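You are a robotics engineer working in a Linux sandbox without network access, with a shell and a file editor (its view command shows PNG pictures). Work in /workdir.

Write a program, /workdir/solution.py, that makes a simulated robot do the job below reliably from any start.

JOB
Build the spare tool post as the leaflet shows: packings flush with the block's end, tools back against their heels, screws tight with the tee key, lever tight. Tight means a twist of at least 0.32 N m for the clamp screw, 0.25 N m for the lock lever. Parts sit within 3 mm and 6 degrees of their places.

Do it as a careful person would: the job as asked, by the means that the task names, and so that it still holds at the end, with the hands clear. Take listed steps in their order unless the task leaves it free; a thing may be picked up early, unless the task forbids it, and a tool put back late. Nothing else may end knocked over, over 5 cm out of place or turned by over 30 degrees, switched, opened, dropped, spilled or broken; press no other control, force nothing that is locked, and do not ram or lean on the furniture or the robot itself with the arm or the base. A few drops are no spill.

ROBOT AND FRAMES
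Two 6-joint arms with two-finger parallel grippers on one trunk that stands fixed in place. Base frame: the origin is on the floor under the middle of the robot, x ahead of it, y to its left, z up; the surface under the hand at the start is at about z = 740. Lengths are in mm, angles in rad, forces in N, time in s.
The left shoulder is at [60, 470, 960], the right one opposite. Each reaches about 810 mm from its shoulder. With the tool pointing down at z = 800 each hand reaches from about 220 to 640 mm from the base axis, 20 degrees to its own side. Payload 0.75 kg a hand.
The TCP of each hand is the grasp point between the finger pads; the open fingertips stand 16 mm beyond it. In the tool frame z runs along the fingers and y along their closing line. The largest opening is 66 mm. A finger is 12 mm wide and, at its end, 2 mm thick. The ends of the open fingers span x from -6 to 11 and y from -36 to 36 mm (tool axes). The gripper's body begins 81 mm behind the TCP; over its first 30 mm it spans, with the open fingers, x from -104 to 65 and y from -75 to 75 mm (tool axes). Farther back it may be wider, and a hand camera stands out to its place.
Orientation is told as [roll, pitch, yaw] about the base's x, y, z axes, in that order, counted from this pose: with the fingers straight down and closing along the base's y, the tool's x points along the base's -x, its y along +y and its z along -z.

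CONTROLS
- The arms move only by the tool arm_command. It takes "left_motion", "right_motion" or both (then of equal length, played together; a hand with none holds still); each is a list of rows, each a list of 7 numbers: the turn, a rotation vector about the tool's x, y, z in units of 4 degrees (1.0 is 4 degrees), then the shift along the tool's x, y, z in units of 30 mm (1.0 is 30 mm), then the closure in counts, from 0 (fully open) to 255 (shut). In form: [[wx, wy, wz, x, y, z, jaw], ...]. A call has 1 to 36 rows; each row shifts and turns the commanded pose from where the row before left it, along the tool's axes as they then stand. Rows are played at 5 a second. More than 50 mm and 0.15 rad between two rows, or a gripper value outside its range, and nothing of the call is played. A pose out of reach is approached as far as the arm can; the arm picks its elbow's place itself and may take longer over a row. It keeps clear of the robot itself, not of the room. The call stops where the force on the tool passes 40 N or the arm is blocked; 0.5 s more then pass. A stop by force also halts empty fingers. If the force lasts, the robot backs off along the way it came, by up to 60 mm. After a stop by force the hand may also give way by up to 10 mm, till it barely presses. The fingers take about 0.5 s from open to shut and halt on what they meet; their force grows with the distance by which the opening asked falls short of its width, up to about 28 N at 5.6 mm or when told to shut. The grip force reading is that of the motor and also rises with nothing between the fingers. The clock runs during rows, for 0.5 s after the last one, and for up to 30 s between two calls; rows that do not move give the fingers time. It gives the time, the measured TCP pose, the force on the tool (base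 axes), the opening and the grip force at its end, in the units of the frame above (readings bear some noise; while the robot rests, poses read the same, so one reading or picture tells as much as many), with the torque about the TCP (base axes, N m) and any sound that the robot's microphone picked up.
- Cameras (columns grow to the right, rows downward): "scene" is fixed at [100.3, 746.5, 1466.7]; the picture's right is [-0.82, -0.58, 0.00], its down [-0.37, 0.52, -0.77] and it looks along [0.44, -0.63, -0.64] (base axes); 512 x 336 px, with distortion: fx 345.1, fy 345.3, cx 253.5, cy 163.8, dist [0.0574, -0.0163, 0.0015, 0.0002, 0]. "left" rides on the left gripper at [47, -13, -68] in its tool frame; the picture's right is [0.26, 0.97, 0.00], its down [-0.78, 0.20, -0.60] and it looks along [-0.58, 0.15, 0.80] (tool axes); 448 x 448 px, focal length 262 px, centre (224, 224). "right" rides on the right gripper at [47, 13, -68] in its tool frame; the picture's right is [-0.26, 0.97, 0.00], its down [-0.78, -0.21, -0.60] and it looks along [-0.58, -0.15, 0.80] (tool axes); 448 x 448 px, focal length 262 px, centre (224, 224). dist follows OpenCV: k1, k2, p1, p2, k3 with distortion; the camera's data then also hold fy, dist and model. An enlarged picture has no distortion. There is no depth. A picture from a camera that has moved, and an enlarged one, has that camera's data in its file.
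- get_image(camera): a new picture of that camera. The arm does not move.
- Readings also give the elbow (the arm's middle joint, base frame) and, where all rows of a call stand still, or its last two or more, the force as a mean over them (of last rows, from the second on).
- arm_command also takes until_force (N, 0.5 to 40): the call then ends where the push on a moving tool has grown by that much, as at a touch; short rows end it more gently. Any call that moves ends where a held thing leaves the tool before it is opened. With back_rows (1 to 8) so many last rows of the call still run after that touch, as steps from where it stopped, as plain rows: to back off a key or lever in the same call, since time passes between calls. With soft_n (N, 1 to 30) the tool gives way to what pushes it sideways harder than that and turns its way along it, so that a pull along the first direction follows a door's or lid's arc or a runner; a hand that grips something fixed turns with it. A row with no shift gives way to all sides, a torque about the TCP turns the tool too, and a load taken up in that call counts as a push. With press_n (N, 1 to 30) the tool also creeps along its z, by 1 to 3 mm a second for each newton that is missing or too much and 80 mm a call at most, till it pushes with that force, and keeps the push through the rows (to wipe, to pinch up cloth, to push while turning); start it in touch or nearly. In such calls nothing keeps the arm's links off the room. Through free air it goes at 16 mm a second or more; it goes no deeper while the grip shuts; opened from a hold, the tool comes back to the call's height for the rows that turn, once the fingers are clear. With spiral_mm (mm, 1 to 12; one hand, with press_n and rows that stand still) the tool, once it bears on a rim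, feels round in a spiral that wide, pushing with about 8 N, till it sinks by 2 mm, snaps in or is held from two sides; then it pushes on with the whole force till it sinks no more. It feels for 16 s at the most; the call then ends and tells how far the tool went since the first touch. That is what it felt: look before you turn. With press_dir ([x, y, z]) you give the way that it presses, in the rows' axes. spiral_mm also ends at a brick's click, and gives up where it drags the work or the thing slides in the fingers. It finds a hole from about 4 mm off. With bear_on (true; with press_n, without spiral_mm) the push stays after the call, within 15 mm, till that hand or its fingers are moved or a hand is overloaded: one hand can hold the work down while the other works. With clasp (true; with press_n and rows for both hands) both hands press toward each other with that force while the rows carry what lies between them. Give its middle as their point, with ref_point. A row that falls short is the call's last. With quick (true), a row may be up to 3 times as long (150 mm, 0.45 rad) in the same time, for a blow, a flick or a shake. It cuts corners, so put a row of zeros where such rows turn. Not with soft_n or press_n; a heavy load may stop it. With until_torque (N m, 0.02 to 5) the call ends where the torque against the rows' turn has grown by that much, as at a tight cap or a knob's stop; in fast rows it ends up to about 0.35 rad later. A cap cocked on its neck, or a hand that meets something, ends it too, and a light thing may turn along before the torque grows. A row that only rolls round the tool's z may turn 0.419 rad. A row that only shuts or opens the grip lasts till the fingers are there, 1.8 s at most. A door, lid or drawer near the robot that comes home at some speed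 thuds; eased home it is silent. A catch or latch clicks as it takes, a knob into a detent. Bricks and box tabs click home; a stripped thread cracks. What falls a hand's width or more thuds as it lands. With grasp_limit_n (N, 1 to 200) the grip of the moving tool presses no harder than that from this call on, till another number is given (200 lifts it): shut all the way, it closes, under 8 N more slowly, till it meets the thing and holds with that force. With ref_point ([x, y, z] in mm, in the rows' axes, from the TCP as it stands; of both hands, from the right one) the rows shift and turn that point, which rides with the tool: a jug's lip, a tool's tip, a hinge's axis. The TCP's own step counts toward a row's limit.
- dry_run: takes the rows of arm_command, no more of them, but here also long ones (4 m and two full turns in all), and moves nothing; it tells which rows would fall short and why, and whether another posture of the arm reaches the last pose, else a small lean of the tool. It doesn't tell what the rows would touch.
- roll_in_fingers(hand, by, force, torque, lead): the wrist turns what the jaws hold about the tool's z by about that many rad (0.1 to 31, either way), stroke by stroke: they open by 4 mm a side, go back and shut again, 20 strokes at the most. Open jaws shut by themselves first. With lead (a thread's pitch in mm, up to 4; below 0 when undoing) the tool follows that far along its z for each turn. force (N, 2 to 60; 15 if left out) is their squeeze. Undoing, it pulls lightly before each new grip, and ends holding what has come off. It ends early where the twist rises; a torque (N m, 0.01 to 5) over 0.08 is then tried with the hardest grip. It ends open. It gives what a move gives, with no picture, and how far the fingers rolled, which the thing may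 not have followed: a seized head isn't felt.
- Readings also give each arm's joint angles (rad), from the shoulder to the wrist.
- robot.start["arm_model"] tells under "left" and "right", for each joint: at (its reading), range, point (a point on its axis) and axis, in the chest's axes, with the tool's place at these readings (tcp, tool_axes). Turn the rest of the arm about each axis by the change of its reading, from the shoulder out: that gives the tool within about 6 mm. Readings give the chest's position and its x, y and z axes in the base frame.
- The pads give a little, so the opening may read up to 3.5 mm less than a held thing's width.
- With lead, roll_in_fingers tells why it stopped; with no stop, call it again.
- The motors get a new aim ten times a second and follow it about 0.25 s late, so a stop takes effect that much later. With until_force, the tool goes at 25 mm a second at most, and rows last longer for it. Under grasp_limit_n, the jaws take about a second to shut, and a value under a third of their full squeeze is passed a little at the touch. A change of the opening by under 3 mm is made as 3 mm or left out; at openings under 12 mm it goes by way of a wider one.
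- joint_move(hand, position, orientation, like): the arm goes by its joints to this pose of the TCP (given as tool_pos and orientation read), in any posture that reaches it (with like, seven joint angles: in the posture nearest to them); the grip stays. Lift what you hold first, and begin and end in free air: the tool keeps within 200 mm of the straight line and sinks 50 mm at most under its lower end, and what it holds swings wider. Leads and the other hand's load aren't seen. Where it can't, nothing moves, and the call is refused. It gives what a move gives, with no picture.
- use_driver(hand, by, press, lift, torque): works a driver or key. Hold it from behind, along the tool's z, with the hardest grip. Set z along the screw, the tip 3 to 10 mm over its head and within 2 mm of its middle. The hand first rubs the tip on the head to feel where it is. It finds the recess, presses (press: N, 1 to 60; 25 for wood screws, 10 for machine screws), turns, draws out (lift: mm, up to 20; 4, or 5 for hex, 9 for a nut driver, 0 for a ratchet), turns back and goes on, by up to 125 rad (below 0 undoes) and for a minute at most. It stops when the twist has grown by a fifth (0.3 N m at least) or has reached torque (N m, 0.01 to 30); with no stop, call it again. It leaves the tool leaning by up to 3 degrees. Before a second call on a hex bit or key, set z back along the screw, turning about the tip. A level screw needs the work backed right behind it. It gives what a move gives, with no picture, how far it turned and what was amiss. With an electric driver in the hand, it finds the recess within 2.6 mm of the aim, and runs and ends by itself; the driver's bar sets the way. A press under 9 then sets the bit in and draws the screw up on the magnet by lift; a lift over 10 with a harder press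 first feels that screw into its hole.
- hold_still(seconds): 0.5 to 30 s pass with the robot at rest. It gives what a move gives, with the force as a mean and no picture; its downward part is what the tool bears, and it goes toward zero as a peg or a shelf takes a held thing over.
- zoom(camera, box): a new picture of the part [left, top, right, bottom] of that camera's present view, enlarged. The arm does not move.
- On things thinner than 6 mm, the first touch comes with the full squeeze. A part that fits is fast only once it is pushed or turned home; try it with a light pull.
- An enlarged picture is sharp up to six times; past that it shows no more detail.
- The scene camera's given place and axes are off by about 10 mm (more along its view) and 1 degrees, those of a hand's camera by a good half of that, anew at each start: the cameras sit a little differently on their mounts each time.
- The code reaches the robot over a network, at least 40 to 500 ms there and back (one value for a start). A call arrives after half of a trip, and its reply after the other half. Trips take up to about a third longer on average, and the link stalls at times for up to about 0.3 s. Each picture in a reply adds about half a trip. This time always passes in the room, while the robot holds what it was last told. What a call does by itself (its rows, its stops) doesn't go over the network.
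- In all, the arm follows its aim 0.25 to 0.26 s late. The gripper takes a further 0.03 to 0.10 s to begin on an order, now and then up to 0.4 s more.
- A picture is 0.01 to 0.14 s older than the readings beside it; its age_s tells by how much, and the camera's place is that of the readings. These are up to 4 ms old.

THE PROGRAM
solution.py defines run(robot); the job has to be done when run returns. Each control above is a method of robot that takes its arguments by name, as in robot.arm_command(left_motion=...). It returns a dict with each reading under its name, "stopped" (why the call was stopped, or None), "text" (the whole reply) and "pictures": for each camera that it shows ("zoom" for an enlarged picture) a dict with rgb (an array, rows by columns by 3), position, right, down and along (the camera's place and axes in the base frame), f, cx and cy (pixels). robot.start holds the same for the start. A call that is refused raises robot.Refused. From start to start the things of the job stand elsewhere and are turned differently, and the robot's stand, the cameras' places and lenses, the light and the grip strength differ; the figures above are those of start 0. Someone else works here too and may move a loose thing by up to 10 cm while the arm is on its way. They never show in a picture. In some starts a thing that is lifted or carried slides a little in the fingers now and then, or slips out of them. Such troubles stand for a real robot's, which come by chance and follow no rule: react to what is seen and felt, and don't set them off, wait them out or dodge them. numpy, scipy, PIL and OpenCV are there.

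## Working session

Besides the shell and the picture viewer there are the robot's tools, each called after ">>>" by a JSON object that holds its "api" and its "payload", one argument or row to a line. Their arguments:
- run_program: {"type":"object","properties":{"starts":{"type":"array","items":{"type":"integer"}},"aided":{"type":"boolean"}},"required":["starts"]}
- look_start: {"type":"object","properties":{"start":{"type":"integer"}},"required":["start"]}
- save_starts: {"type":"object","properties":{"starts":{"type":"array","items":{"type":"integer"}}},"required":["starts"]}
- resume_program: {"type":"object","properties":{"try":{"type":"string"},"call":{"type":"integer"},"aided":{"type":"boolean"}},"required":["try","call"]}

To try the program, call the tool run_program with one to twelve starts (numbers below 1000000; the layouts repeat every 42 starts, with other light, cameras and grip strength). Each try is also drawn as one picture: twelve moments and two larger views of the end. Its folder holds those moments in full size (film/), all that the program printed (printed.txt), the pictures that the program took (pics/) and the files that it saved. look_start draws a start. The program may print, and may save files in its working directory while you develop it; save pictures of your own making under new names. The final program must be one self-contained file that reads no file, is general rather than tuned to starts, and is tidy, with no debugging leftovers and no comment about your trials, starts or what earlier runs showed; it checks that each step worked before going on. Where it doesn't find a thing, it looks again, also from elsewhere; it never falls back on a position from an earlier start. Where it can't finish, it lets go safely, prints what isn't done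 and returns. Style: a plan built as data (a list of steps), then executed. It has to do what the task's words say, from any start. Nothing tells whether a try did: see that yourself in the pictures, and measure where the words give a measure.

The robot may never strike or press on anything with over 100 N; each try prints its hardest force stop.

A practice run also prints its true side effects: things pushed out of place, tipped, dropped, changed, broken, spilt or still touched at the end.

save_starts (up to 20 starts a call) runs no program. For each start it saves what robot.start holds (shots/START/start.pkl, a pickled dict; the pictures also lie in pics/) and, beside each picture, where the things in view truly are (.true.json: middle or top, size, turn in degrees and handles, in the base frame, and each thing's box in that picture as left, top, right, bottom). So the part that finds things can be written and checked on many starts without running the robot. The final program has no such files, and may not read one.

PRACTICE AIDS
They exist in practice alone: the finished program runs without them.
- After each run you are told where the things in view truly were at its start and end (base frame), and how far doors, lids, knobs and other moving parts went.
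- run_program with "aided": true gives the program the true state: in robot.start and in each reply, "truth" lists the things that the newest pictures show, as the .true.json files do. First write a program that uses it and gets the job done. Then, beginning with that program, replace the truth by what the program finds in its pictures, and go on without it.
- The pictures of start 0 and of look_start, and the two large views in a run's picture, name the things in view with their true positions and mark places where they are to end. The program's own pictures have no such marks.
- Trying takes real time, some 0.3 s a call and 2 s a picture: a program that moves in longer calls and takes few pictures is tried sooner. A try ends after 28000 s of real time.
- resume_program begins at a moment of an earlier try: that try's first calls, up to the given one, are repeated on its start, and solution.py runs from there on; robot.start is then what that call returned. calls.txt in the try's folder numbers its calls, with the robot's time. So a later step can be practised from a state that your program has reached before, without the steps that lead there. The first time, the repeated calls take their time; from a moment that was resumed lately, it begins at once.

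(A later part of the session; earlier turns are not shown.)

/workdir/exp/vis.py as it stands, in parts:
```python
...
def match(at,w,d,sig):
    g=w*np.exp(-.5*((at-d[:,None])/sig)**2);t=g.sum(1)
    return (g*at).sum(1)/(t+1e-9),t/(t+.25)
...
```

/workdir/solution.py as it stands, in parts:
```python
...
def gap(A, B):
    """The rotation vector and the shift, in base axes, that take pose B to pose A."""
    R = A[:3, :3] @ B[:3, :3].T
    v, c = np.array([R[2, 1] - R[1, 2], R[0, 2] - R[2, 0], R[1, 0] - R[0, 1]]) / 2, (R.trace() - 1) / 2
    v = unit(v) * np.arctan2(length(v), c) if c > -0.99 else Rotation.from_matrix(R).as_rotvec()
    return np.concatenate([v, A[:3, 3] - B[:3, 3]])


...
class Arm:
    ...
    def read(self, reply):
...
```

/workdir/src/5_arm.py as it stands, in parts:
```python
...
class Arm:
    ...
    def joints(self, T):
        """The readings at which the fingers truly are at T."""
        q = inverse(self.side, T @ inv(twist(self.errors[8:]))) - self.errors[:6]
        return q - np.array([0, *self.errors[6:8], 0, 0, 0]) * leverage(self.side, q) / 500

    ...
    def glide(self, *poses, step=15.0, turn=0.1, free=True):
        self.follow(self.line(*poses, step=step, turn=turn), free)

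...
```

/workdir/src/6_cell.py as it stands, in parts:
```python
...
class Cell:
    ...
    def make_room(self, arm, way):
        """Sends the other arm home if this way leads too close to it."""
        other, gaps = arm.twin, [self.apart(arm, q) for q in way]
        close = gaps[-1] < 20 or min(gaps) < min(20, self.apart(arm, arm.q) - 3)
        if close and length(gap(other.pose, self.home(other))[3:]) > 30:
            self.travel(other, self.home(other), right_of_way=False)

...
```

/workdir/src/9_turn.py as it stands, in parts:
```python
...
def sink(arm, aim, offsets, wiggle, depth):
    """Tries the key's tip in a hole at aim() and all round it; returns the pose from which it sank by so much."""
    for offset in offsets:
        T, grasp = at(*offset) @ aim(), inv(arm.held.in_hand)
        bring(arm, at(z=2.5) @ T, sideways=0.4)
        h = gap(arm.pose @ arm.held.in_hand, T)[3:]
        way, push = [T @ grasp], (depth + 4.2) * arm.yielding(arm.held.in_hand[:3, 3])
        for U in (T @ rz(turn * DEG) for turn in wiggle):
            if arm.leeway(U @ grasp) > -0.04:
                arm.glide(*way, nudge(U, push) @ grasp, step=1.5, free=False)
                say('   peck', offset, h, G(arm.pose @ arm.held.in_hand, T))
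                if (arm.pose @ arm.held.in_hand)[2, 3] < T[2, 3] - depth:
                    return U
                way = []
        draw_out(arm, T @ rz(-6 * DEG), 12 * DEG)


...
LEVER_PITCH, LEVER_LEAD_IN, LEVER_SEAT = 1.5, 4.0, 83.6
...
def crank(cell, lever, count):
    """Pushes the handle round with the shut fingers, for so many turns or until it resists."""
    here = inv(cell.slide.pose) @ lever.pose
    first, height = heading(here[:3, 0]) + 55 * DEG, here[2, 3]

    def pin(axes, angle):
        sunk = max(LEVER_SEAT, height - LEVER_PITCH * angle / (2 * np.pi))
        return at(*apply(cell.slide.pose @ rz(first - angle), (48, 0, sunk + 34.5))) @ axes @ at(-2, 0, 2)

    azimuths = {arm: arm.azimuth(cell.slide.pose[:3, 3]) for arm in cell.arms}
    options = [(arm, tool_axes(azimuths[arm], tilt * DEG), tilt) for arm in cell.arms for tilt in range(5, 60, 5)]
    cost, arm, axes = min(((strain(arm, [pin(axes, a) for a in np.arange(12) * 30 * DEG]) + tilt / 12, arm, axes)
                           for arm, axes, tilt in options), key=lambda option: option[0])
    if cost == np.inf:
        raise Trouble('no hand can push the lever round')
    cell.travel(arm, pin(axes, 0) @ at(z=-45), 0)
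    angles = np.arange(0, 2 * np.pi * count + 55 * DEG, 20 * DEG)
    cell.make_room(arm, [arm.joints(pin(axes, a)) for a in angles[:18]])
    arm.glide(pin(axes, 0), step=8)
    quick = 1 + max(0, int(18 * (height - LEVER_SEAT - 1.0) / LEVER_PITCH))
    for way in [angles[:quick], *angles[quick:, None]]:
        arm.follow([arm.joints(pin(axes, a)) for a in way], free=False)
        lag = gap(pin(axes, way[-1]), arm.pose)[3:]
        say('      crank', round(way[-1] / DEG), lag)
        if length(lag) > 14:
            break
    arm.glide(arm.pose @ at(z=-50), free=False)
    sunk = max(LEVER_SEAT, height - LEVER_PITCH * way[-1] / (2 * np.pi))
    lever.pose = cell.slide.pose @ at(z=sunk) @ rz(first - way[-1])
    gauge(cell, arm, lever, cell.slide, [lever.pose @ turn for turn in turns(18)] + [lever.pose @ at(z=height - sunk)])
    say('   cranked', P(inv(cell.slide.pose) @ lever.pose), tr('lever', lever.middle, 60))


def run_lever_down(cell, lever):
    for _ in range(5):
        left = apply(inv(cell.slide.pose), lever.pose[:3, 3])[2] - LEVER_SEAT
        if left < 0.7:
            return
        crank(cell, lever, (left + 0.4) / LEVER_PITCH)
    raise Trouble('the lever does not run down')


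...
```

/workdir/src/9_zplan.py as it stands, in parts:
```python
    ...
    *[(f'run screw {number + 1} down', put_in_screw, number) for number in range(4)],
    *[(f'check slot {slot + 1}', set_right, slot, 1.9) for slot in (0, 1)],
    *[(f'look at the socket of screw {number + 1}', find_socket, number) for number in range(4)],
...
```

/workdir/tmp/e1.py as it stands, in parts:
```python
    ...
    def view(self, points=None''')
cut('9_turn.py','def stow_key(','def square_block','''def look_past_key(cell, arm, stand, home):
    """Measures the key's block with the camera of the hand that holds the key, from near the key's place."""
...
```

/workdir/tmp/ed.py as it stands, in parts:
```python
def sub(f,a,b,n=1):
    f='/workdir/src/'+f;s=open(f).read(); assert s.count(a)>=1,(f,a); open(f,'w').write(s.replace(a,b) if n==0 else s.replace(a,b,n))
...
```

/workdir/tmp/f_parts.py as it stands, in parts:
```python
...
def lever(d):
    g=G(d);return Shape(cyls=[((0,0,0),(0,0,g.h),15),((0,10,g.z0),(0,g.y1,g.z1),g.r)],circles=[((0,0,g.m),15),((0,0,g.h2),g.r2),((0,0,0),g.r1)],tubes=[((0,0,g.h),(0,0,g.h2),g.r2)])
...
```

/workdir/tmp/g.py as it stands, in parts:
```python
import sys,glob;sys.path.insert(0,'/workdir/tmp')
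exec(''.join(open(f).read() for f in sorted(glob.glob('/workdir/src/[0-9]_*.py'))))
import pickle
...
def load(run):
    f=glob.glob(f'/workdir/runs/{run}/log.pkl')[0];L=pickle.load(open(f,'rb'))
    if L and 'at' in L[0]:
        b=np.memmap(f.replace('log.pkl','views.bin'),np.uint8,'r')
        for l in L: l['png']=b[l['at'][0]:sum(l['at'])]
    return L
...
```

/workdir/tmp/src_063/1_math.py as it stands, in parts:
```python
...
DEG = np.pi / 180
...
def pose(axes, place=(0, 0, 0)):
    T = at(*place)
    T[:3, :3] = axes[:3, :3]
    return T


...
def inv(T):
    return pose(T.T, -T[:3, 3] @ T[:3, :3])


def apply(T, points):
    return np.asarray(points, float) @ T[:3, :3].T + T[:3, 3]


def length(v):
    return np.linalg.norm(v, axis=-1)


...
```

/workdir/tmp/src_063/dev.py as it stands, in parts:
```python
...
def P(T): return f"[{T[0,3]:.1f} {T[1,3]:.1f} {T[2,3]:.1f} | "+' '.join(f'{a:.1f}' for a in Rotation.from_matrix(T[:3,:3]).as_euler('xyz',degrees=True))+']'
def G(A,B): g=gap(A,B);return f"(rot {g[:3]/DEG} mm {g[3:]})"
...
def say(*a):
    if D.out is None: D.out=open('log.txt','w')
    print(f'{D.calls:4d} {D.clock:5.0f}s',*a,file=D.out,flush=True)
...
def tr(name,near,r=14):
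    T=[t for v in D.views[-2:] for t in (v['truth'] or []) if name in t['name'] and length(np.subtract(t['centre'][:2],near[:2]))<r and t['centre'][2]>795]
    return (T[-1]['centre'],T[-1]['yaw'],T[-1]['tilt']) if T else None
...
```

```bash
cd /workdir && cat > tmp/crankf.py <<'EOF'
import pickle,glob,numpy as np,re
np.set_printoptions(precision=1,suppress=True,linewidth=200)
for d in sorted(glob.glob('runs/06[34]_*')):
    try: M=pickle.load(open(d+'/moves.pkl','rb'))
    except Exception: continue
    by={m['call']:m for m in M}
    rows=[]
    for l in open(d+'/log.txt'):
        m=re.match(r'\s*(\d+)\s+\d+s\s+crank (\d+) \[(.*)\]',l)
        if m:
            c=int(m[1]);lag=np.array(m[3].split(),float);W=by[c]['W'] if c in by else np.zeros(6)
            rows.append(f"{np.linalg.norm(lag[:2]):.0f}/{np.linalg.norm(W[3:5]):.0f}")
    print(d,' '.join(rows[-26:]))
EOF
python tmp/crankf.py; sed -n 440,475p runs/064_start142/log.txt | cut -c1-200
```

```text
runs/063_start126 
runs/063_start128 2/0 2/5 1/2 1/5 1/4 3/1 2/2 2/2 2/1 1/0 2/3 2/7 7/11 14/8
runs/063_start129 
runs/063_start131 6/3 1/2 2/8 2/2 2/0 2/2 1/2 1/4 0/0 0/1 1/1 1/7 3/4 3/5 4/8 5/10 6/4 7/1
runs/063_start133 
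runs/063_start134 
runs/063_start136 
runs/063_start138 
runs/063_start140 
runs/063_start142 
runs/064_start126 
runs/064_start127 
runs/064_start129 2/2 1/5 3/0 3/6 2/1 1/1 2/4 1/5 1/1 3/6 3/2 5/6 6/6
runs/064_start133 2/3 4/5 4/5 6/3 5/4 7/2 5/2 4/6 4/5 2/3 1/2 1/2 1/0 1/3 2/5 2/6 1/5 1/5 10/8 20/7
runs/064_start134 5/5 4/4 3/6 2/1 2/1 2/3 1/3 0/3 1/3 2/2 1/6 2/6 1/5 3/2 2/4 1/2 3/2 11/5 18/7
runs/064_start136 2/2 3/6 4/4 3/3 4/9 4/9 5/10 5/4 5/3 2/4 3/6 3/2 1/3 1/3 1/3 3/5 2/1 2/4 3/3 4/8 5/2
runs/064_start138 2/7 2/1 1/1 2/8 2/9 3/11 5/10 8/3 8/6 8/4 5/2 5/3 5/4 1/4 0/2 2/6 2/1 1/3 2/7 2/4 2/5 0/4 1/1 1/7 6/5 15/5
runs/064_start139 5/4 8/8 8/3 8/6 5/1 4/2 4/5 3/1 1/2 1/2 0/1 0/4 1/7 0/7 1/0 2/6 2/3 4/2 5/4 7/6 7/3 6/4
runs/064_start140 5/4 6/6 7/3 6/3 5/3 5/6 5/3 3/1 6/9 2/1 1/6 2/5 2/0 2/3 2/3 2/5 3/9 5/1 3/2 6/7 8/5
runs/064_start142 1/2 1/1 1/2 3/1 2/2 1/6 1/9 1/2 1/1 2/5 3/3 1/1 2/1 0/3 3/5 3/6 5/11 5/17 6/10
1259  3033s       crank 40 [-0.67 -5.78 -1.78]
1260  3034s    !! arm_command stopped in row 4 (left hand): the force on the tool passed its limit at 40 N (the readings are from after the stop); the commanded pose is now the measured one
1261  3035s    TROUBLE Traceback (most recent call last):
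  File "solution.py", line 2555, in attempt
    action(*arguments)
    ~~~~~~^^^^^^^^^^^^
  File "solution.py", line 2472, in put_on_lever
    run_lever_down(cell, cell.fitted['lever', 0])
    ~~~~~~~~~~~~~~^^^^^^^^^^^^^^^^^^^^^^^^^^^^^^^
  File "solution.py", line 2383, in run_lever_down
    crank(cell, lever, (left + 0.4) / LEVER_PITCH)
    ~~~~~^^^^^^^^^^^^^^^^^^^^^^^^^^^^^^^^^^^^^^^^^
  File "solution.py", line 2366, in crank
    arm.follow([arm.joints(pin(axes, a)) for a in way], free=False)
    ~~~~~~~~~~^^^^^^^^^^^^^^^^^^^^^^^^^^^^^^^^^^^^^^^^^^^^^^^^^^^^^
  File "solution.py", line 2652, in _f
    try: _follow(self,path,*a,**k)
         ~~~~~~~^^^^^^^^^^^^^^^^^^
  File "solution.py", line 948, in follow
    self.send()
    ~~~~~~~~~^^
  File "solution.py", line 940, in send
    raise (Slip if 'left the tool' in why else Stop)(f'the {self.side} arm was stopped: {why}')
<run_path>.Stop: the left arm was stopped: stopped in row 4 (left hand): the force on the tool passed its limit at 40 N (the readings are from after the stop); the commanded pose is now the measured o

1270  3056s   gauge [[('slide', np.float64(0.77), 104), ('lever', np.float64(0.64), 260), ('lever', np.float64(0.64), 260), ('lever', np.float64(0.51), 261), ('lever', np.float64(0.47), 262), ('lever'
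1270  3056s == kept 28
1270  3056s ##### tighten the lever
1273  3059s   gauge [[('slide', np.float64(0.76), 109), ('lever', np.float64(0.65), 260), ('lever', np.float64(0.65), 260), ('lever', np.float64(0.52), 259), ('lever', np.float64(0.47), 261), ('lever'
1282  3078s       pull 8 0.54 0.46 (rot [ 0.32 -0.61 -1.44] mm [-3.   -4.59  0.33]) [1.5, 1.6, -0.6] [0.16, 0.18, 0.37] 10.2
1283  3080s       pull 12 0.67 0.57 (rot [ 0.53 -0.82 -2.03] mm [-4.62 -7.02  0.82]) [0.2, 2.2, -0.9] [-0.04, 0.29, 0.47] 10.5
1284  3082s       pull 16 0.91 0.77 (rot [ 0.55 -0.8  -2.3 ] mm [-5.71 -9.44  0.88]) [0.7, 7.5, -5.7] [-0.24, -0.03, 0.44] 11.2
1285  3084s       pull 20 1.08 0.92 (rot [ 0.46 -1.22 -2.88] mm [ -7.75 -10.8    1.34]) [-0.3, 8.5, -0.4] [-0.26, 0.12, 0.56] 11.5
1289  3088s   gauge [[('slide', np.float64(0.82), 22), ('lever', np.float64(0.44), 400), ('lever', np.float64(0.55), 401), ('lever', np.float64(0.55), 401)], [('slide', np.float64(0.83), 103), ('lever
1289  3088s    pulled [-0.7 -0.1 83.8 | 0.5 2.8 -22.9] ([434.0, 69.0, 899.0], -114.0, 0)
1289  3088s == kept 29
```

```bash
cd /workdir && python - <<'EOF'
import sys; sys.path.insert(0,'tmp')
from ed import sub,cut
sub('9_turn.py','''    """Pushes the handle round with the shut fingers, for so many turns or until it resists."""''','''    """Pushes the handle round with the shut fingers, for so many turns at most; tells whether it has resisted."""''')
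sub('9_turn.py','''    angles = np.arange(0, 2 * np.pi * count + 55 * DEG, 20 * DEG)
    cell.make_room(arm, [arm.joints(pin(axes, a)) for a in angles[:18]])
    arm.glide(pin(axes, 0), step=8)
    quick = 1 + max(0, int(18 * (height - LEVER_SEAT - 1.0) / LEVER_PITCH))
    for way in [angles[:quick], *angles[quick:, None]]:
''','''    angles = np.arange(0, 2 * np.pi * count + 55 * DEG, 9 * DEG)
    cell.make_room(arm, [arm.joints(pin(axes, a)) for a in angles[:40:2]])
    arm.glide(pin(axes, 0), step=8)
    quick = 1 + 2 * max(0, int(20 * (height - LEVER_SEAT - 1.3) / LEVER_PITCH))
    for way in [angles[:quick:2], *angles[quick:, None]]:
''')
sub('9_turn.py','''        say('      crank', round(way[-1] / DEG), lag)
        if length(lag) > 14:
            break
''','''        say('      crank', round(way[-1] / DEG), lag)
        if resisted := length(lag) > 12 or length(lag) * length(arm.reply[arm.side + '_contact_force'][:2]) > 70:
            break
''')
sub('9_turn.py','''    say('   cranked', P(inv(cell.slide.pose) @ lever.pose), tr('lever', lever.middle, 60))
''','''    say('   cranked', P(inv(cell.slide.pose) @ lever.pose), tr('lever', lever.middle, 60))
    return resisted
''')
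sub('9_turn.py','''    for _ in range(5):
        left = apply(inv(cell.slide.pose), lever.pose[:3, 3])[2] - LEVER_SEAT
        if left < 0.7:
            return
        crank(cell, lever, (left + 0.4) / LEVER_PITCH)
''','''    resisted = False
    for _ in range(6):
        left = apply(inv(cell.slide.pose), lever.pose[:3, 3])[2] - LEVER_SEAT
        if left < (1.6 if resisted else 0.7):
            return
        resisted = crank(cell, lever, (left + 0.4) / LEVER_PITCH)
''')
sub('9_zplan.py',"set_right, slot, 1.9)","set_right, slot, 1.6)")
EOF
cat src/1_math.py src/7_grasp.py
```

```text
"""Builds the spare tool post as its leaflet shows.

The hand cameras find every thing by fitting a model of its edges to the pictures.  The bolted
slide serves as the gauge that the arms are calibrated on.  Poses are 4 x 4 matrices in the base
frame, lengths are in mm and angles in rad.
"""
import contextlib
import functools
import itertools
from dataclasses import dataclass, field

import cv2
import numpy as np
from scipy.optimize import least_squares
from scipy.spatial import ConvexHull, KDTree
from scipy.spatial.transform import Rotation

DEG = np.pi / 180
TABLE = 740.0
X, Y, Z = np.eye(3)


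class Trouble(Exception):
    """A step did not go as planned."""


class Stop(Trouble):
    """An arm met a force or a torque that ended its move."""


class Unreachable(Trouble):
    """No hand can get at a thing."""


class Missing(Trouble):
    """A thing is not seen where it should be."""


class Slip(Trouble):
    """The fingers lost what they held."""


# ---------------------------------------------------------------- rigid motions

def at(x=0.0, y=0.0, z=0.0):
    return np.array([[1, 0, 0, x], [0, 1, 0, y], [0, 0, 1, z], [0, 0, 0, 1.0]])


def rx(a):
    c, s = np.cos(a), np.sin(a)
    return np.array([[1, 0, 0, 0], [0, c, -s, 0], [0, s, c, 0], [0, 0, 0, 1]])


def ry(a):
    c, s = np.cos(a), np.sin(a)
    return np.array([[c, 0, s, 0], [0, 1, 0, 0], [-s, 0, c, 0], [0, 0, 0, 1]])


def rz(a):
    c, s = np.cos(a), np.sin(a)
    return np.array([[c, -s, 0, 0], [s, c, 0, 0], [0, 0, 1, 0], [0, 0, 0, 1]])


def pose(axes, place=(0, 0, 0)):
    T = at(*place)
    T[:3, :3] = axes[:3, :3]
    return T


def twist(step):
    """The pose given by a rotation vector followed by a shift."""
    return pose(cv2.Rodrigues(np.array(step[:3], float))[0], step[3:])


def inv(T):
    return pose(T.T, -T[:3, 3] @ T[:3, :3])


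def apply(T, points):
    return np.asarray(points, float) @ T[:3, :3].T + T[:3, 3]


def length(v):
    return np.linalg.norm(v, axis=-1)


def unit(v):
    return v / (length(v)[..., None] + 1e-12)


def wrap(a, period=2 * np.pi):
    return (a + period / 2) % period - period / 2


def heading(v):
    return np.arctan2(v[1], v[0])


def lean(T):
    """The angle between a pose's z and the vertical."""
    return np.arccos(np.clip(T[2, 2], -1, 1))


def gap(A, B):
    """The rotation vector and the shift, in base axes, that take pose B to pose A."""
    R = A[:3, :3] @ B[:3, :3].T
    v, c = np.array([R[2, 1] - R[1, 2], R[0, 2] - R[2, 0], R[1, 0] - R[0, 1]]) / 2, (R.trace() - 1) / 2
    v = unit(v) * np.arctan2(length(v), c) if c > -0.99 else Rotation.from_matrix(R).as_rotvec()
    return np.concatenate([v, A[:3, 3] - B[:3, 3]])


def nudge(T, step):
    """Turns a pose about its own origin and shifts it, both in base axes."""
    return pose(twist(step) @ T, T[:3, 3] + step[3:])


def about(point, T):
    """The turn T, made about a point."""
    return at(*point) @ T @ at(*-np.asarray(point, float))


def turns(n):
    return [rz(2 * np.pi * k / n) for k in range(n)]


def swept(T, angles):
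    """The motions that turn clockwise about a pose's z by these angles."""
    return [T @ rz(-angle) @ inv(T) for angle in angles]


def along(z, place=(0, 0, 0)):
    """A pose whose z points along the given direction."""
    z = unit(np.asarray(z, float))
    x = unit(np.cross(Y if abs(z[1]) < 0.9 else X, z))
    return pose(np.stack([x, np.cross(z, x), z], 1), place)


def between(A, B, step=15.0, turn=0.1):
    """Poses on the straight way from A (left out) to B."""
    d = gap(B, A)
    n = int(max(length(d[3:]) / step, length(d[:3]) / turn)) + 1
    return [nudge(A, d * k / n) for k in range(1, n + 1)]


def belief(degrees, mm, axes=np.eye(4)):
    """The information matrix of a pose known to within these spreads along the given axes."""
    spread = np.concatenate([DEG * np.ones(3) * degrees, np.ones(3) * mm])
    R = np.kron(np.eye(2), axes[:3, :3])
    return R @ np.diag(spread ** -2.0) @ R.T



# ---------------------------------------------------------------- grasps, and how to get a thing from here to there

def flipped(poses, height):
    return poses + [T @ at(z=height) @ rx(np.pi) for T in poses]


SYMMETRIES = {'sleeve': flipped(turns(24), 48), 'ring': flipped(turns(1), 8), 'collar': flipped(turns(24), 28),
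              'washer': flipped(turns(24), 5), 'screw': turns(36), 'key': turns(2), 'block': turns(2)}

# Where a kind of thing may be pinched: the pose of the pinch (closing along its y), its width, and its cost.
PINCHES = {
    'sleeve': [(at(z=34), 18, 0)],
    'ring': [(T @ at(z=z), 54, z - 5) for T in turns(24)[:12] for z in (5, 7)],
    'block': [(at(z=36), 56, 0.3), (rz(QUARTER) @ at(z=32), 52, 0)],
    'packing': [(at(-35, 0, z), 12, 0) for z in (7, 10)] + [(at(x, 0, z), 12, z - 3) for x in (0, 33) for z in (3, 4, 5, 5.5, 6)]
               + [(at(-35.5, 0, 12.5) @ rz(QUARTER), 7, 2)],
    'tool': [(at(x, 0, z), 12, abs(x) / 60) for x, z in ((-40.5, 10.5), (0, 7), (32, 7))]
            + [(at(z=6) @ rx(k * QUARTER) @ at(x, 0, 1.5), 12, 1) for k in (1, 2, 3) for x in (-30, 20)],
    'screw': [(at(z=26), 13, 0)],
    'collar': [(at(z=19), 24, 0)],
    'washer': [(at(z=z), 28, z - 2.5) for z in (2.5, 3.5, 4.5)],
    'lever': [(T @ at(z=z), 30, 0) for T in turns(24)[:12] for z in (8, 19)]
             + [(HANDLE @ at(x) @ rx(a), 8.8, 12 + 8 * np.sin(a)) for x in (20, 40) for a in np.arange(12) * 15 * DEG],
    'key': [(at(z=98), 14, 0)] + [(T @ at(z=z), 6, 0) for T in turns(6)[:3] for z in (20, 50)]
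           + [(T @ at(20, y, 97.7) @ rx(QUARTER), 16.5, 2) for T in turns(2) for y in (-3, 3)],
}
DEPTHS = {'key': 7, 'lever': 6}
RESTS = {'lever': (0, 1, 2), 'packing': (0, 1, 2), 'washer': [1]}
STOPOVERS = {'block': (1, 2), 'tool': [1], 'packing': [7]}
SPARE, WIDE, LOOK = 10.0, 42.0, 45.0
LIFT = at(z=22), at(z=45)


@functools.lru_cache(None)
def grasps(kind):
    """Tool poses in the thing's frame, with their widths and costs."""
    skin, found = SHAPES[kind].skin[0], []
    for (pinch, width, cost), flip, k in itertools.product(PINCHES[kind], turns(2), range(48)):
        G = pinch @ flip @ ry(k * np.pi / 24) @ at(z=DEPTHS.get(kind, 2)) @ at(*-TIP)
        gaps = (gripper_shape(width + 2).distance(apply(inv(G @ at(z=-back)), skin[::2])).min() for back in (0, 20))
        if G[2, 2] < (0.2 if kind in ('sleeve', 'ring', 'collar', 'washer', 'key') else 0.85) and all(gap > 0 for gap in gaps):
            found.append((G, width, cost))
    return [np.array(column) for column in zip(*found)]


def strain(arm, way):
    """How awkward a run of tool poses is for an arm, which is least exact when stretched; infinite if it cannot."""
    way = np.array(way)
    costs, downward = np.full(way.shape[1:-2], np.inf), (way[..., 2, 2] < -0.3).all(0)
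    if downward.any():
        T = way[:, downward].reshape(-1, 4, 4)
        leeway, q = arm.leeway(T).reshape(len(way), -1), inverse(arm.side, T).reshape(len(way), -1, 6)
        stretch = (1.3 / q[..., 2]) ** 4 + 30 * np.maximum(q[..., 1] - 1.02, 0)
        cost = np.where(leeway > 0.03, (0.3 / (abs(leeway) + 0.1)) ** 2 + stretch, np.inf)
        costs[downward] = np.where(np.ptp(q, axis=0).max(1) < 2.8, cost.max(0), np.inf)
    return costs


def overreach(arm, kind, tools):
    """How much nearer a thing must come before the shoulder can lift it, for one tool pose or many."""
    hand, load = (length((tools @ at(*point))[..., :2, 3] - shoulder(arm.side)[:2]) for point in (-100 * Z, TIP))
    moment = ARM_WEIGHT * hand + WEIGHTS.get(kind, 0) * load
    return (moment > 1.05 * LIFTING_MOMENT) * (moment - LIFTING_MOMENT) / (ARM_WEIGHT + WEIGHTS.get(kind, 0))


def skewed(tools, skew):
    """Tool poses turned about the vertical through their tips.  A light thing that is pinched so turns to fit."""
    turned = rz(skew) @ tools @ at(*TIP)
    turned[..., 3] = (tools @ at(*TIP))[..., 3]
    return turned @ at(*-TIP)


def opening_for(width, skew=0.0):
    return np.minimum(OPEN, width / np.cos(skew) + SPARE + 16 * abs(np.tan(skew)))


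class Stance:
    """All the ways to hold a thing at one pose and through the motions in way: costs by arm, symmetry and grasp."""

    def __init__(self, cell, thing, T, way=LIFT, symmetries=None, skew=0.0, riders=()):
        self.cell, self.thing, self.way, self.skew, self.riders = cell, thing, way, skew, riders
        G, self.widths, costs = grasps(thing.kind)
        self.places = T @ np.array(symmetries or SYMMETRIES.get(thing.kind, turns(1)))
        self.tools, self.openings = skewed(self.places[:, None] @ G, skew), opening_for(self.widths, skew)
        lowest = (self.tools[..., 2, :3] @ gripper_shape(0).corners.T).min(2) + self.tools[..., 2, 3]
        lowest -= abs(self.tools[..., 2, 1]) * self.openings / 2
        above = lowest - min(TABLE, apply(T, thing.shape.corners)[:, 2].min()) > 0.7
        self.costs = np.full((2, *above.shape), np.inf)
        for cost, arm in zip(self.costs, cell.arms):
            tools = self.tools[above]
            moved = [tools, tools @ at(z=-LOOK)] + [motion @ tools for motion in way]
            cost[above] = strain(arm, moved) + (costs + 0 * above)[above] / 2
            cost[above] += (way is LIFT) * overreach(arm, thing.kind, tools) / 6
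        self.checked = set()

    def check(self, a, g):
        """Charges the best way with this arm and grasp for its closeness to other things, if that is not done yet."""
        s = self.costs[a, :, g].argmin()
        if (a, s, g) in self.checked:
            return True
        self.checked.add((a, s, g))
        T, points = self.tools[s, g], self.cell.obstacles(self.thing, *self.riders)
        loose = self.openings[g]
        poses = [(loose, T @ at(z=-back)) for back in (0, 15, 30)] + [(max(loose, WIDE), T @ at(z=-LOOK))]
        poses += [(self.widths[g], motion @ T) for motion in self.way]
        free = min(room(gripper_shape(round(opening)), U, points, floor=False) for opening, U in poses)
        self.costs[a, s, g] += 6 / (free + 0.5) if free > 0.8 else np.inf
        return False

    def verified(self):
        """The checked cost of each arm and grasp."""
        for a, g in np.argwhere(self.costs.min(1) < np.inf):
            while self.costs[a, :, g].min() < np.inf and not self.check(a, g):
                pass
        return self.costs.min(1)

    def choice(self, a, g):
        return self.places[self.costs[a, :, g].argmin()]

    def is_possible(self, extra=0.0):
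        """Checks the cheapest ways, with these extra costs, until one stands."""
        while (total := self.costs.min(1) + extra).min() < np.inf:
            if self.check(*np.unravel_index(total.argmin(), total.shape)):
                return True
        return False

    def best(self, extra=0.0):
        """The cheapest arm and grasp."""
        if not self.is_possible(extra):
            raise Unreachable(f'no hand can get at the {self.thing.kind}')
        return np.unravel_index((self.costs.min(1) + extra).argmin(), self.costs[:, 0].shape)


def free_spots(cell, thing):
    """Places on the table with room for a thing: one that suits each arm, and three that both reach."""
    corners = apply(LIES[thing.kind][0], thing.shape.corners)
    free = KDTree(cell.obstacles(thing)[:, :2]).query(cell.table[:, :2])[0] - length(corners[:, :2]).max()
    reach, spots = np.array([length(cell.table - shoulder(side)) for side in SIDES]), []
    cramped = 5 * np.maximum(60 - free, 0) + 5 * np.maximum(90 - cell.margins, 0) + 2000 * (free < 12)
    for cost in (*abs(reach - 420), *[reach.max(0)] * 3):
        taken = np.any([length(cell.table - spot) < 100 for spot in spots], 0)
        spots.append(cell.table[(cost + cramped + 500 * taken).argmin()])
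    return spots


def resting_poses(cell, thing, lies=None):
    """Poses at which a thing may be set down."""
    lies = lies or [LIES[thing.kind][k] for k in RESTS.get(thing.kind, [0])]
    return [at(*spot) @ T @ lie for spot in free_spots(cell, thing) for lie in lies
            for T in turns(1 if is_round(thing.kind) and lean(lie) < 0.1 else 12)]


def cheapest_chain(start, goals, stops, limit):
    """The first leg of the cheapest way to a goal, by up to three stops: arm, grasp and the stance to reach."""
    stances = goals + stops
    best = np.array([stance.costs.min(1) for stance in stances])
    while True:
        to_go = [np.where(np.arange(len(stances)) < len(goals), 0, np.inf)]
        for _ in range(3):
            holding = (best + to_go[-1][:, None, None]).min(0)
            to_go.append(np.where(to_go[0] == 0, 0, (best + holding).min((1, 2)) + 8))
        here, chain = start, []
        for remaining in to_go[::-1]:
            sums = here.costs.min(1) + best + remaining[:, None, None]
            if sums.min() > limit:
                return None
            k, a, g = np.unravel_index(sums.argmin(), sums.shape)
            chain.append((here, stances[k], a, g))
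            here = stances[k]
            if k < len(goals):
                break
        if all([stance.check(a, g) for *ends, a, g in chain for stance in ends]):
            _, end, a, g = chain[0]
            return a, g, end
        for _, stance, *_ in chain:
            best[stances.index(stance)] = stance.costs.min(1)


def plan_transfer(cell, thing, goals):
    """How to begin taking a thing to one of the goals: its stance, the arm, the grasp and the stance to reach."""
    start = Stance(cell, thing, thing.pose)
    if leg := cheapest_chain(start, goals, [], 12):
        return start, *leg
    stops = [Stance(cell, thing, T) for T in resting_poses(cell, thing)]
    if thing.kind in cell.fallen and thing.kind in STOPOVERS:
        lies = [resting(thing.kind, pose(thing.pose)), *[LIES[thing.kind][k] for k in STOPOVERS[thing.kind]]]
        for T in resting_poses(cell, thing, lies):
            stops.append(Stance(cell, thing, T))
            stops[-1].costs += 6
    for skew in (0, 14, -14, 28, -28, 42, -42, 56, -56, 70, -70):
        start = Stance(cell, thing, thing.pose, skew=skew * DEG) if skew else start
        if leg := cheapest_chain(start, goals, stops, 45 + 30 * (thing.kind in cell.fallen)):
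            return start, *leg
    raise Trouble(f'there is no way to take the {thing.kind} to its place')
```

```bash
cd /workdir && python - <<'EOF'
import sys; sys.path.insert(0,'tmp')
from ed import sub,cut
sub('9_turn.py','''        h = gap(arm.pose @ arm.held.in_hand, T)[3:]
''','''        say('   over', gap(arm.pose @ arm.held.in_hand, T)[3:])
''')
sub('9_turn.py',"say('   peck', offset, h, G(","say('   peck', offset, G(")
EOF
cat > build.sh <<'EOF'
#!/bin/bash
cd /workdir
if [ "$1" = final ]; then cat src/[0-9]_*.py | grep -v -E '^\s*(say|keep)\(' | cat -s > tmp/final_raw.py
python - <<'PY'
import re
s=open('/workdir/tmp/final_raw.py').read()
s=''.join(open(f).read() for f in sorted(__import__('glob').glob('/workdir/src/[0-9]_*.py')))
s=re.sub(r'(?m)^\s*?(?<=\n)[ ]*(say|keep)\(.*\n','',s) if False else '\n'.join(l for l in s.split('\n') if not re.match(r'\s*(say|keep)\(',l))
s=re.sub(r'\n{4,}','\n\n\n',s)
s=re.sub(r'\n+(# -{20,})',r'\n\n\n\1',s)
open('/workdir/solution.py','w').write(s.rstrip('\n')+'\n')
PY
else cat src/[0-9]_*.py src/dev.py "$@" > solution.py; fi
python -c "import ast;ast.parse(open('solution.py').read())" && wc -l solution.py
EOF
./build.sh final && python tmp/undef.py solution.py; grep -n -E "\b(say|keep|ktr|FT|traceback|pickle|open)\(|[^a-zA-Z_](G|P|tr|parts)\(" solution.py; awk 'length>125' solution.py | wc -l; awk '{ if (length>m) m=length } END {print m}' solution.py
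```

```text
2572 solution.py
unused T in swept
unused z in genexpr
unused u in paints
unused v in paints
unused points in best_shift
unused shape in shows_colours
unused T in shows_colours
unused colours in shows_colours
unused corners in both_fingers
unused opening in both_fingers
unused skin in is_taken
unused middle in confirm
unused T in rolled_to_nose
unused views in turned_to_hole
unused step in line
unused turn in line
unused robot in __init__
unused but in standing
unused rise in free_way
unused floor in free_way
unused errors in residuals
unused slide in residuals
unused centre in calibrate
unused swing in calibrate
unused tilt in calibrate
unused roll in calibrate
unused distance in calibrate
unused kind in all
unused height in flipped
unused distance in draw_near
unused toward in draw_near
unused tilts in meeting_places
unused points in meeting_places
unused costs in __init__
unused arm in __init__
unused kind in swung_out
unused web in swung_out
unused short in push_flush
unused tilt in push_flush
unused z in plan_strokes
unused home in look_past_key
unused points in look_past_key
unused rim in look_past_key
unused T in look_past_key
unused azimuths in crank
unused as_held in lay_down
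unused name in execute
never used: {'put_in_screw', 'seen', 'tighten', 'run'}
7
129
```

```bash
cd /workdir && cat src/3_parts.py src/4_find.py
```

```text
# ---------------------------------------------------------------- the things of the job

STUD_TOP = 96.7
SLIDE_HEIGHT = 53.6
PIN = np.array([-19.0, 0, 0])
PACKING_PLACES = [rz(turn) @ at(-13, 21.3, 9.7) for turn in (0, np.pi)]
ON_PACKING = at(16, 0, 5)
HANDLE = at(10, 0, 21.5) @ ry(-19 * DEG)
SCREW_HOLES = [np.array([x, y, 42.0]) for x in (-14.1, 14.1) for y in (21.3, -21.3)]


def slide_shape():
    s = Shape().box((-36, -108, -25), (36, 42, 0)).box((-29, -116.3, -46.1), (29, 47.4, -25))
    s.box((-62.2, -130.4, -SLIDE_HEIGHT), (62.2, 62.2, -46.1))
    s.rod((0, 0, 0), (0, 0, STUD_TOP - 0.8), 4.76, rims=[0]).rim((0, 0, STUD_TOP), 4)
    s.rod(PIN, PIN + 14 * Z, 3, rims=[0]).rim(PIN + 15 * Z, 2.3)
    s.rod((0, -118.8, -13), (0, -130.8, -13), 17).rod((0, -130.8, -13), (0, -140, -13), 24.4)
    for x, y in itertools.product((-50.3, 50.3), (50.4, -118.8)):
        s.rod((x, y, -46.1), (x, y, -40.6), 6.2)
    return s.hull(list(itertools.product((-22, 22), (-140, -166), (-35, 9))))


def block_shape():
    s = Shape().box((-26, -28, 0), (26, 28, 9.7)).box((-26, -28, 31.3), (26, 28, 42))
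    s.box((-26, -14.5, 9.7), (26, 14.5, 31.3), edges='xz').rim((0, 0, 42), 10.3)
    for hole in SCREW_HOLES:
        s.rim(hole, 4.7)
    return s


def with_nose(s):
    s.prism([(35.4, 6), (48.8, 6), (45.8, 1.4), (35.4, -2.8)], 9.4, 12)
    return s.prism([(35.4, 6), (48, 6), (45, 1.2), (35.4, -5.6)], 1.9, 9.4)


def lever_shape():
    s = Shape().rod((0, 0, 0), (0, 0, 27.6), 15).rim((0, 0, 18.2), 15).rim((0, 0, 0), 6.5)
    s.hull(np.concatenate([15 * circle(16) + 27.6 * Z, 10.5 * circle(16) + 30.9 * Z])).rim(30.9 * Z, 10.5)
    return s.rod(*apply(HANDLE, [0 * X, 62 * X]), 4.4, rims=[])


def key_shape():
    s, hexagon = Shape().rounded_box((-36, -7, 89.5), (36, 7, 106), 3.2, 'red'), 3.46 * circle(6)
    for corner in hexagon:
        s.line(corner, corner + 89.5 * Z)
    return s.line(*hexagon, hexagon[0]).hull(np.concatenate([hexagon, hexagon + 89.5 * Z]))


def screw_block_shape():
    s = Shape().box((-85, -22, 0), (85, 22, 22), 'wood')
    for x in (-66, -22, 22, 66):
        s.rim((x, 0, 22), 4.5)
    return s


SHAPES = {
    'slide': slide_shape(),
    'sleeve': Shape().rod((0, 0, 0), (0, 0, 48), 9, 'bronze').rim(48 * Z, 6.24),
    'ring': Shape().rod((0, 0, 0), (0, 0, 8), 27).rim(8 * Z, 10.3).rim(PIN + 8 * Z, 4.9),
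    'block': block_shape(),
    'packing': Shape().box((-39, -6, 0), (39, 6, 5), 'brass').box((-39, -6, 5), (-32, 6, 17), 'brass'),
    'tool': with_nose(Shape().box((-48, -6, 0), (-17.5, 6, 12), 'green').box((-17.5, -6, 0), (35.4, 6, 12))),
    'screw': Shape().rod(22 * Z, 30 * Z, 6.5, 'dark').rod((0, 0, 0), 22 * Z, 3.7, 'dark', [0]).rim(30 * Z, 3.5),
    'collar': Shape().rod((0, 0, 0), (0, 0, 28), 12).rim(28 * Z, 6.4),
    'washer': Shape().rod((0, 0, 0), (0, 0, 5), 14, 'brass').rim(5 * Z, 6.4),
    'lever': lever_shape(),
    'key': key_shape(),
    'key block': Shape().box((-32, -32, 0), (32, 32, 34), 'wood').rim(34 * Z, 4.5),
    'peg': Shape().box((-22, -22, 0), (22, 22, 11.7), 'wood').rod(11.7 * Z, 20 * Z, 8, 'wood', rims=[]),
    'screw block': screw_block_shape(),
    'rest': (Shape().box((-42, -22, 0), (42, -12.4, 14)).box((-42, 12.4, 0), (42, 22, 14))
             .box((-42, -12.4, 0), (42, 12.4, 5.4))),
    'leaflet': (Shape().box((-96, -210, 0), (96, 210, 3))
                .hull([(x + d, y, z) for x, z in ((-96, 0), (-10, 265)) for y in (-210, 210) for d in (0, 8)])),
}
PIN_HOLE = Shape().rim(PIN + 8 * Z, 4.9)
NOSE = with_nose(Shape().box((-48, -6, 0), (35.4, 6, 12), edges=''))


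def resting(kind, turn, raised=0.0):
    """A way to lie on the table, with the shape's middle over the origin."""
    corners = apply(turn, SHAPES[kind].corners)
    return at(*-apply(turn, SHAPES[kind].middle)[:2], raised - corners[:, 2].min()) @ turn


UPRIGHT, QUARTER = np.eye(4), np.pi / 2
LIES = {kind: [resting(kind, *way) for way in ways] for kind, ways in {
    'leaflet': [[UPRIGHT]], 'screw block': [[UPRIGHT]], 'key block': [[UPRIGHT]], 'peg': [[UPRIGHT]],
    'block': [[UPRIGHT], [ry(QUARTER)], [rx(QUARTER)], [rx(np.pi)]],
    'ring': [[UPRIGHT]], 'rest': [[UPRIGHT]],
    'key': [[UPRIGHT, 6], [rx(QUARTER + 2 * DEG)]],
    'tool': [[UPRIGHT], [ry(-QUARTER)]],
    'lever': [[ry(9 * DEG) @ rx(QUARTER)], [ry(9 * DEG) @ rx(-QUARTER)], [UPRIGHT], [ry(-11 * DEG) @ rx(np.pi)]],
    'packing': [[UPRIGHT], [rx(QUARTER)], [rx(-QUARTER)], [UPRIGHT, 7], [ry(0.3)], [ry(-0.3)],
                [ry(9.5 * DEG) @ rx(np.pi)], [ry(-QUARTER)]],
    'sleeve': [[UPRIGHT], [ry(QUARTER)]],
    'collar': [[UPRIGHT], [ry(QUARTER)]],
    'washer': [[UPRIGHT, 20], [UPRIGHT]],
    'screw': [[ry(83 * DEG)], [UPRIGHT, 6]],
}.items()}
ONLY_AFTER_A_FALL = {'block': (1, 2, 3), 'tool': (1,), 'lever': (3,), 'packing': (6, 7)}
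COUNTS = {'packing': 2, 'tool': 2, 'screw': 4}
WEIGHTS = {'block': 5.7, 'lever': 1.7, 'ring': 1.2, 'tool': 1.0}


# ---------------------------------------------------------------- the gripper, in its tool frame

TIP = np.array([2.9, 0, 16.0])
FINGER = [[(8, 0, 16), (-2.1, 0, 16), (7.5, 2.2, 16), (-2.1, 2.2, 16),
           (17, 4.9, -30), (-18.5, 4.5, -30), (17, 21.8, -30), (-18.5, 21.8, -30)],
          [(17, 4.9, -30), (-18.5, 4.5, -30), (17, 21.8, -30), (-18.5, 21.8, -30)]
          + list(itertools.product((29, -25), (6, 24), (-45, -55)))
          + list(itertools.product((17, -22), (6, 26), [-81]))]
FINGER_EDGES = [[(16.53, 4.95, -30), (7.98, 0, 16), (-2.11, 0, 16), (-23.67, 5.88, -45)],
                [(7.51, 2.18, 16), (16.96, 21.79, -30)],
                [(8.27, 4.95, -35), (1.26, 1.98, -1.43), (-13.58, 5.88, -45)]]
BODY = [((-28, -75, -116), (28, 75, -81)), ((-30, -30, -215), (30, 30, -116)),
        ((-104, -28, -175), (-28, 28, -98)), ((28, -27, -92), (66, 27, -62))]
HAND_BALLS = np.array([(-45, 0, -135, 75), (0, 45, -100, 45), (0, -45, -100, 45), (40, 0, -77, 40),
                       (0, 0, -50, 55), (0, 0, -5, 40)])
OPEN = 66.0


def both_fingers(corners, opening):
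    return [(np.array(corners) + opening / 2 * Y) * [1, side, 1] for side in (-1, 1)]


@functools.lru_cache(None)
def finger_shape(opening):
    s = Shape()
    for piece in FINGER:
        for corners in both_fingers(piece, opening):
            s.hull(corners)
    return s


@functools.lru_cache(None)
def gripper_shape(opening):
    s = Shape()
    s.solids += finger_shape(opening).solids
    for low, high in BODY:
        s.box(low, high)
    return s


def finger_outline(opening):
    s = Shape()
    for edge in FINGER_EDGES:
        for corners in both_fingers(edge, opening):
            s.line(*corners)
    return s


def tool_axes(azimuth, tilt=0.0, roll=0.0):
    """The fingers point down, then tilt so that they point toward the azimuth; the camera is behind them."""
    return rz(azimuth) @ ry(np.pi - tilt) @ rz(roll)



# ---------------------------------------------------------------- finding loose things

LAYERS = np.array([3, 9, 15, 22, 30, 42, 100])
CELL = 2.0


class Chart:
    """The paints that some views show on level grids over a part of the table."""

    def __init__(self, views, low, high, fallen=()):
        self.views, self.low, self.fallen, self.struck = views, np.asarray(low, float), fallen, []
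        axes = [np.arange(a, b, CELL) for a, b in zip(low, high)]
        self.places = np.stack(np.meshgrid(*axes, [TABLE], indexing='ij'), -1)[:, :, 0]
        self.paints, self.looks = np.zeros((2, len(LAYERS), *self.places.shape[:2], len(PAINTS)), np.float16)
        for k, height in enumerate(LAYERS):
            grid = np.array([[0, CELL, low[0]], [CELL, 0, low[1]], [0, 0, TABLE + height], [0, 0, 1]])
            sums = sum(view.paints_on(grid, self.places.shape[1::-1]) for view in views)
            self.paints[k] = paints = sums / (sums[..., :len(TINTS)].sum(2, keepdims=True) + 1e-6)
            self.looks[k] = paints @ LIKENESS
        bare = cv2.erode(np.uint8(self.paints[0, ..., 0] > 0.8), np.ones((7, 7)))
        patches = [c for c in cv2.findContours(bare, cv2.RETR_EXTERNAL, cv2.CHAIN_APPROX_SIMPLE)[0] if cv2.contourArea(c) > 150]
        self.table = cv2.fillConvexPoly(bare * 0, cv2.convexHull(np.concatenate(patches)), 1) if patches else bare + 1
        self.open = {kind: self.table.copy() for kind in LIES}

    def strike(self, kind, T, real=True):
        """Takes a thing that is accounted for out of the search.  What is not real is struck for its kind alone."""
        if real:
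            self.struck.append((kind, T))
        for hull, paint in SHAPES[kind].solids:
            outline = cv2.convexHull(np.int32((apply(T, hull.points)[:, 1::-1] - self.low[::-1]) / CELL + 0.5))
            for other in LIES:
                if other == kind or real and main_paint(other) in ({paint} if paint == 'wood' else {paint, 'steel', 'dark'}):
                    cv2.polylines(cv2.fillConvexPoly(self.open[other], outline, 0), [outline], True, 0, 4)

    def is_taken(self, kind, T):
        """Tells whether a thing at T would be much in the place of parts that are accounted for."""
        skin = apply(T, SHAPES[kind].skin[0][::3])
        inside = [SHAPES[other].distance(apply(inv(U), skin)) < 2.5 + 3 * (other == kind)
                  for other, U in self.struck if other == kind or other in PINCHES]
        return np.any(inside, 0).mean() > 0.35

    def cells(self, points):
        index = np.round((points[..., :2] - self.low) / CELL).astype(int)
        return tuple(np.clip(index[..., k], 0, self.places.shape[k] - 1) for k in (0, 1))

    def guesses(self, kind, lie, count):
        """The poses at which a kind of thing, lying so, matches the paints best; each with its score."""
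        points, layers, paints, weights = stencil(kind, lie)
        size, paint = int(SHAPES[kind].radius / CELL) | 1, np.bincount(paints).argmax()
        likely = cv2.blur(np.float32(self.paints[np.bincount(layers).argmax(), ..., paint]), (size, size)) > 0.12
        stride = 1 + size // 12
        seeds = self.places[::stride, ::stride][(likely & (self.open[kind] > 0))[::stride, ::stride]]
        turns = 1 if is_round(kind) and lean(LIES[kind][lie]) < 0.1 else max(30, size // 4 * 2)
        yaws = np.arange(turns) * 2 * np.pi / turns
        scores = np.zeros((turns, len(seeds)))
        for k, first in itertools.product(range(turns), range(0, len(seeds), 1000)):
            cells = self.cells(seeds[first:first + 1000, None] + apply(rz(yaws[k]), points))
            scores[k, first:first + 1000] = self.looks[(layers, *cells, paints)] @ weights
        found = []
        while len(found) < count and scores.max(initial=0) > 0.15:
            turn, seed = np.unravel_index(scores.argmax(), scores.shape)
            found.append((scores[turn, seed] - 0.06 * (lie > 0), at(*seeds[seed]) @ rz(yaws[turn]) @ LIES[kind][lie]))
            scores[np.ix_(abs(wrap(yaws - yaws[turn])) < 20 * DEG, length(seeds - seeds[seed]) < 0.7 * size * CELL)] = 0
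        return found

    def candidates(self, kind, hints=()):
        """Poses of a kind of thing, each with its scores for the paint and for the edges and outline."""
        shape, found = SHAPES[kind], []
        lies = [k for k in range(len(LIES[kind])) if kind in self.fallen or k not in ONLY_AFTER_A_FALL.get(kind, ())]
        guesses = [guess for lie in lies for guess in self.guesses(kind, lie, 12 if kind == 'ring' else 5)]
        for score, T in sorted(guesses, key=lambda g: -g[0])[:12 + 2 * len(lies)] + [(0.5, T) for T in hints]:
            middle = apply(T, shape.middle)
            views = sorted(self.views, key=lambda v: -v.sees(apply(T, shape.corners)).mean() * v.scale(middle))[:2]
            T, looks = fit_lying(kind, T, views)
            if not self.is_taken(kind, T):
                found.append((score, looks, T))
        return found

    def pick_out(self, kind):
        """The clearest thing of a kind that is not yet accounted for: how clear it is, and its pose."""
        return max([(score + looks, T) for score, looks, T in self.candidates(kind)], key=lambda c: c[0], default=(0, None))

    def confirm(self, kind, last):
        """How well the close views show a thing that was last seen at a pose, and its exact pose."""
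        middle, hints = SHAPES[kind].middle, [last]
        for _ in range(1 + 2 * (kind == 'packing')):
            _, looks, T = max(self.candidates(kind, hints), key=lambda c: c[1], default=(0, 0, last))
            hints = [T @ about(middle * X, turn @ rx(roll)) for turn in turns(2) for roll in (0, 0.4, -0.4)]
        return looks, {'ring': turned_to_hole, 'tool': rolled_to_nose}.get(kind, lambda T, _: T)(T, self.views)


def rolled_to_nose(T, views):
    """A tool's pose, with its square shank rolled to where the views show its nose."""
    poses = [T @ about(6 * Z, rx(k * QUARTER)) for k in range(4)]
    return max(poses, key=lambda U: sum(refine(NOSE, U, belief(0.1, 0.5), [v], (3, 2, 1.3)).score for v in views))


def turned_to_hole(T, views):
    """A ring's pose, turned to where the views show its pin hole."""
    fits = [refine(PIN_HOLE, T @ turn, belief(0.1, 1.0), views, (3, 2, 1.3)) for turn in turns(36)]
    hole = apply(inv(T) @ max(fits, key=lambda f: f.score).pose, PIN)
    return T @ rz(heading(-hole))


def is_round(kind):
    return kind in ('sleeve', 'collar', 'washer', 'screw')


@functools.lru_cache(None)
def main_paint(kind):
    return PAINTS[np.bincount(stencil(kind, 0)[2]).argmax()]


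@functools.lru_cache(None)
def stencil(kind, lie):
    """Points on top of a lying thing, which count for it, and points just round it, which count against it."""
    points, paints = SHAPES[kind].skin
    points = apply(LIES[kind][lie], points)
    layers = abs(points[:, 2:] - LAYERS).argmin(1)
    order = [k for k in np.argsort(-points[:, 2]) if abs(points[k, 2] - LAYERS[layers[k]]) < 7]
    top = np.array(order)[np.unique(np.round(points[order, :2] / 4), axis=0, return_index=True)[1]]
    tree, rng = KDTree(points[top, :2]), np.random.default_rng(0)
    around = points[rng.choice(top, 4000), :2] + rng.uniform(-1, 1, (4000, 2)) * max(8, SHAPES[kind].radius / 8)
    distance, nearest = tree.query(around)
    inside, outside = rng.permutation(top)[:60], np.flatnonzero(distance > 4)[:60]
    like = np.concatenate([inside, top[nearest[outside]]])
    return (np.c_[np.concatenate([points[inside, :2], around[outside]]), 0 * like], layers[like],
            np.array([PAINTS.index(p) for p in paints[like]]),
            np.concatenate([np.full(len(inside), 1 / len(inside)), np.full(len(outside), -1 / len(outside))]))


def fit_lying(kind, T, views):
    """Fits a thing that lies about at T, and scores the fit.  Only a packing may lean on something."""
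    shape = SHAPES[kind]
    scale = views[0].scale(apply(T, shape.middle))
    slid = views[0].slid(shape, T, max(4, max(5, shape.radius / 10) * scale), level=True)
    T = max(slid, T, key=lambda U: views[0].overlap(shape, U))
    prior = belief((8, 8, 8), (4, 4, 5)) if kind == 'packing' else belief((1, 1, 8), (4, 4, 1.5))
    T = refine(shape, T, prior, views, (6, 5, 4, 3, 2), apply(T, shape.middle)).pose
    fits = [(refine(shape, T, belief(0.7, 1.2), [view], (3, 2, 1.3), apply(T, shape.middle)), view) for view in views]
    scores = [fit.score + view.overlap(shape, fit.pose) for fit, view in fits if fit.points]
    sunk = max(0, TABLE - 2.5 - apply(T, shape.corners)[:, 2].min())
    return T, np.mean(scores or [0]) - 0.06 * sunk
```

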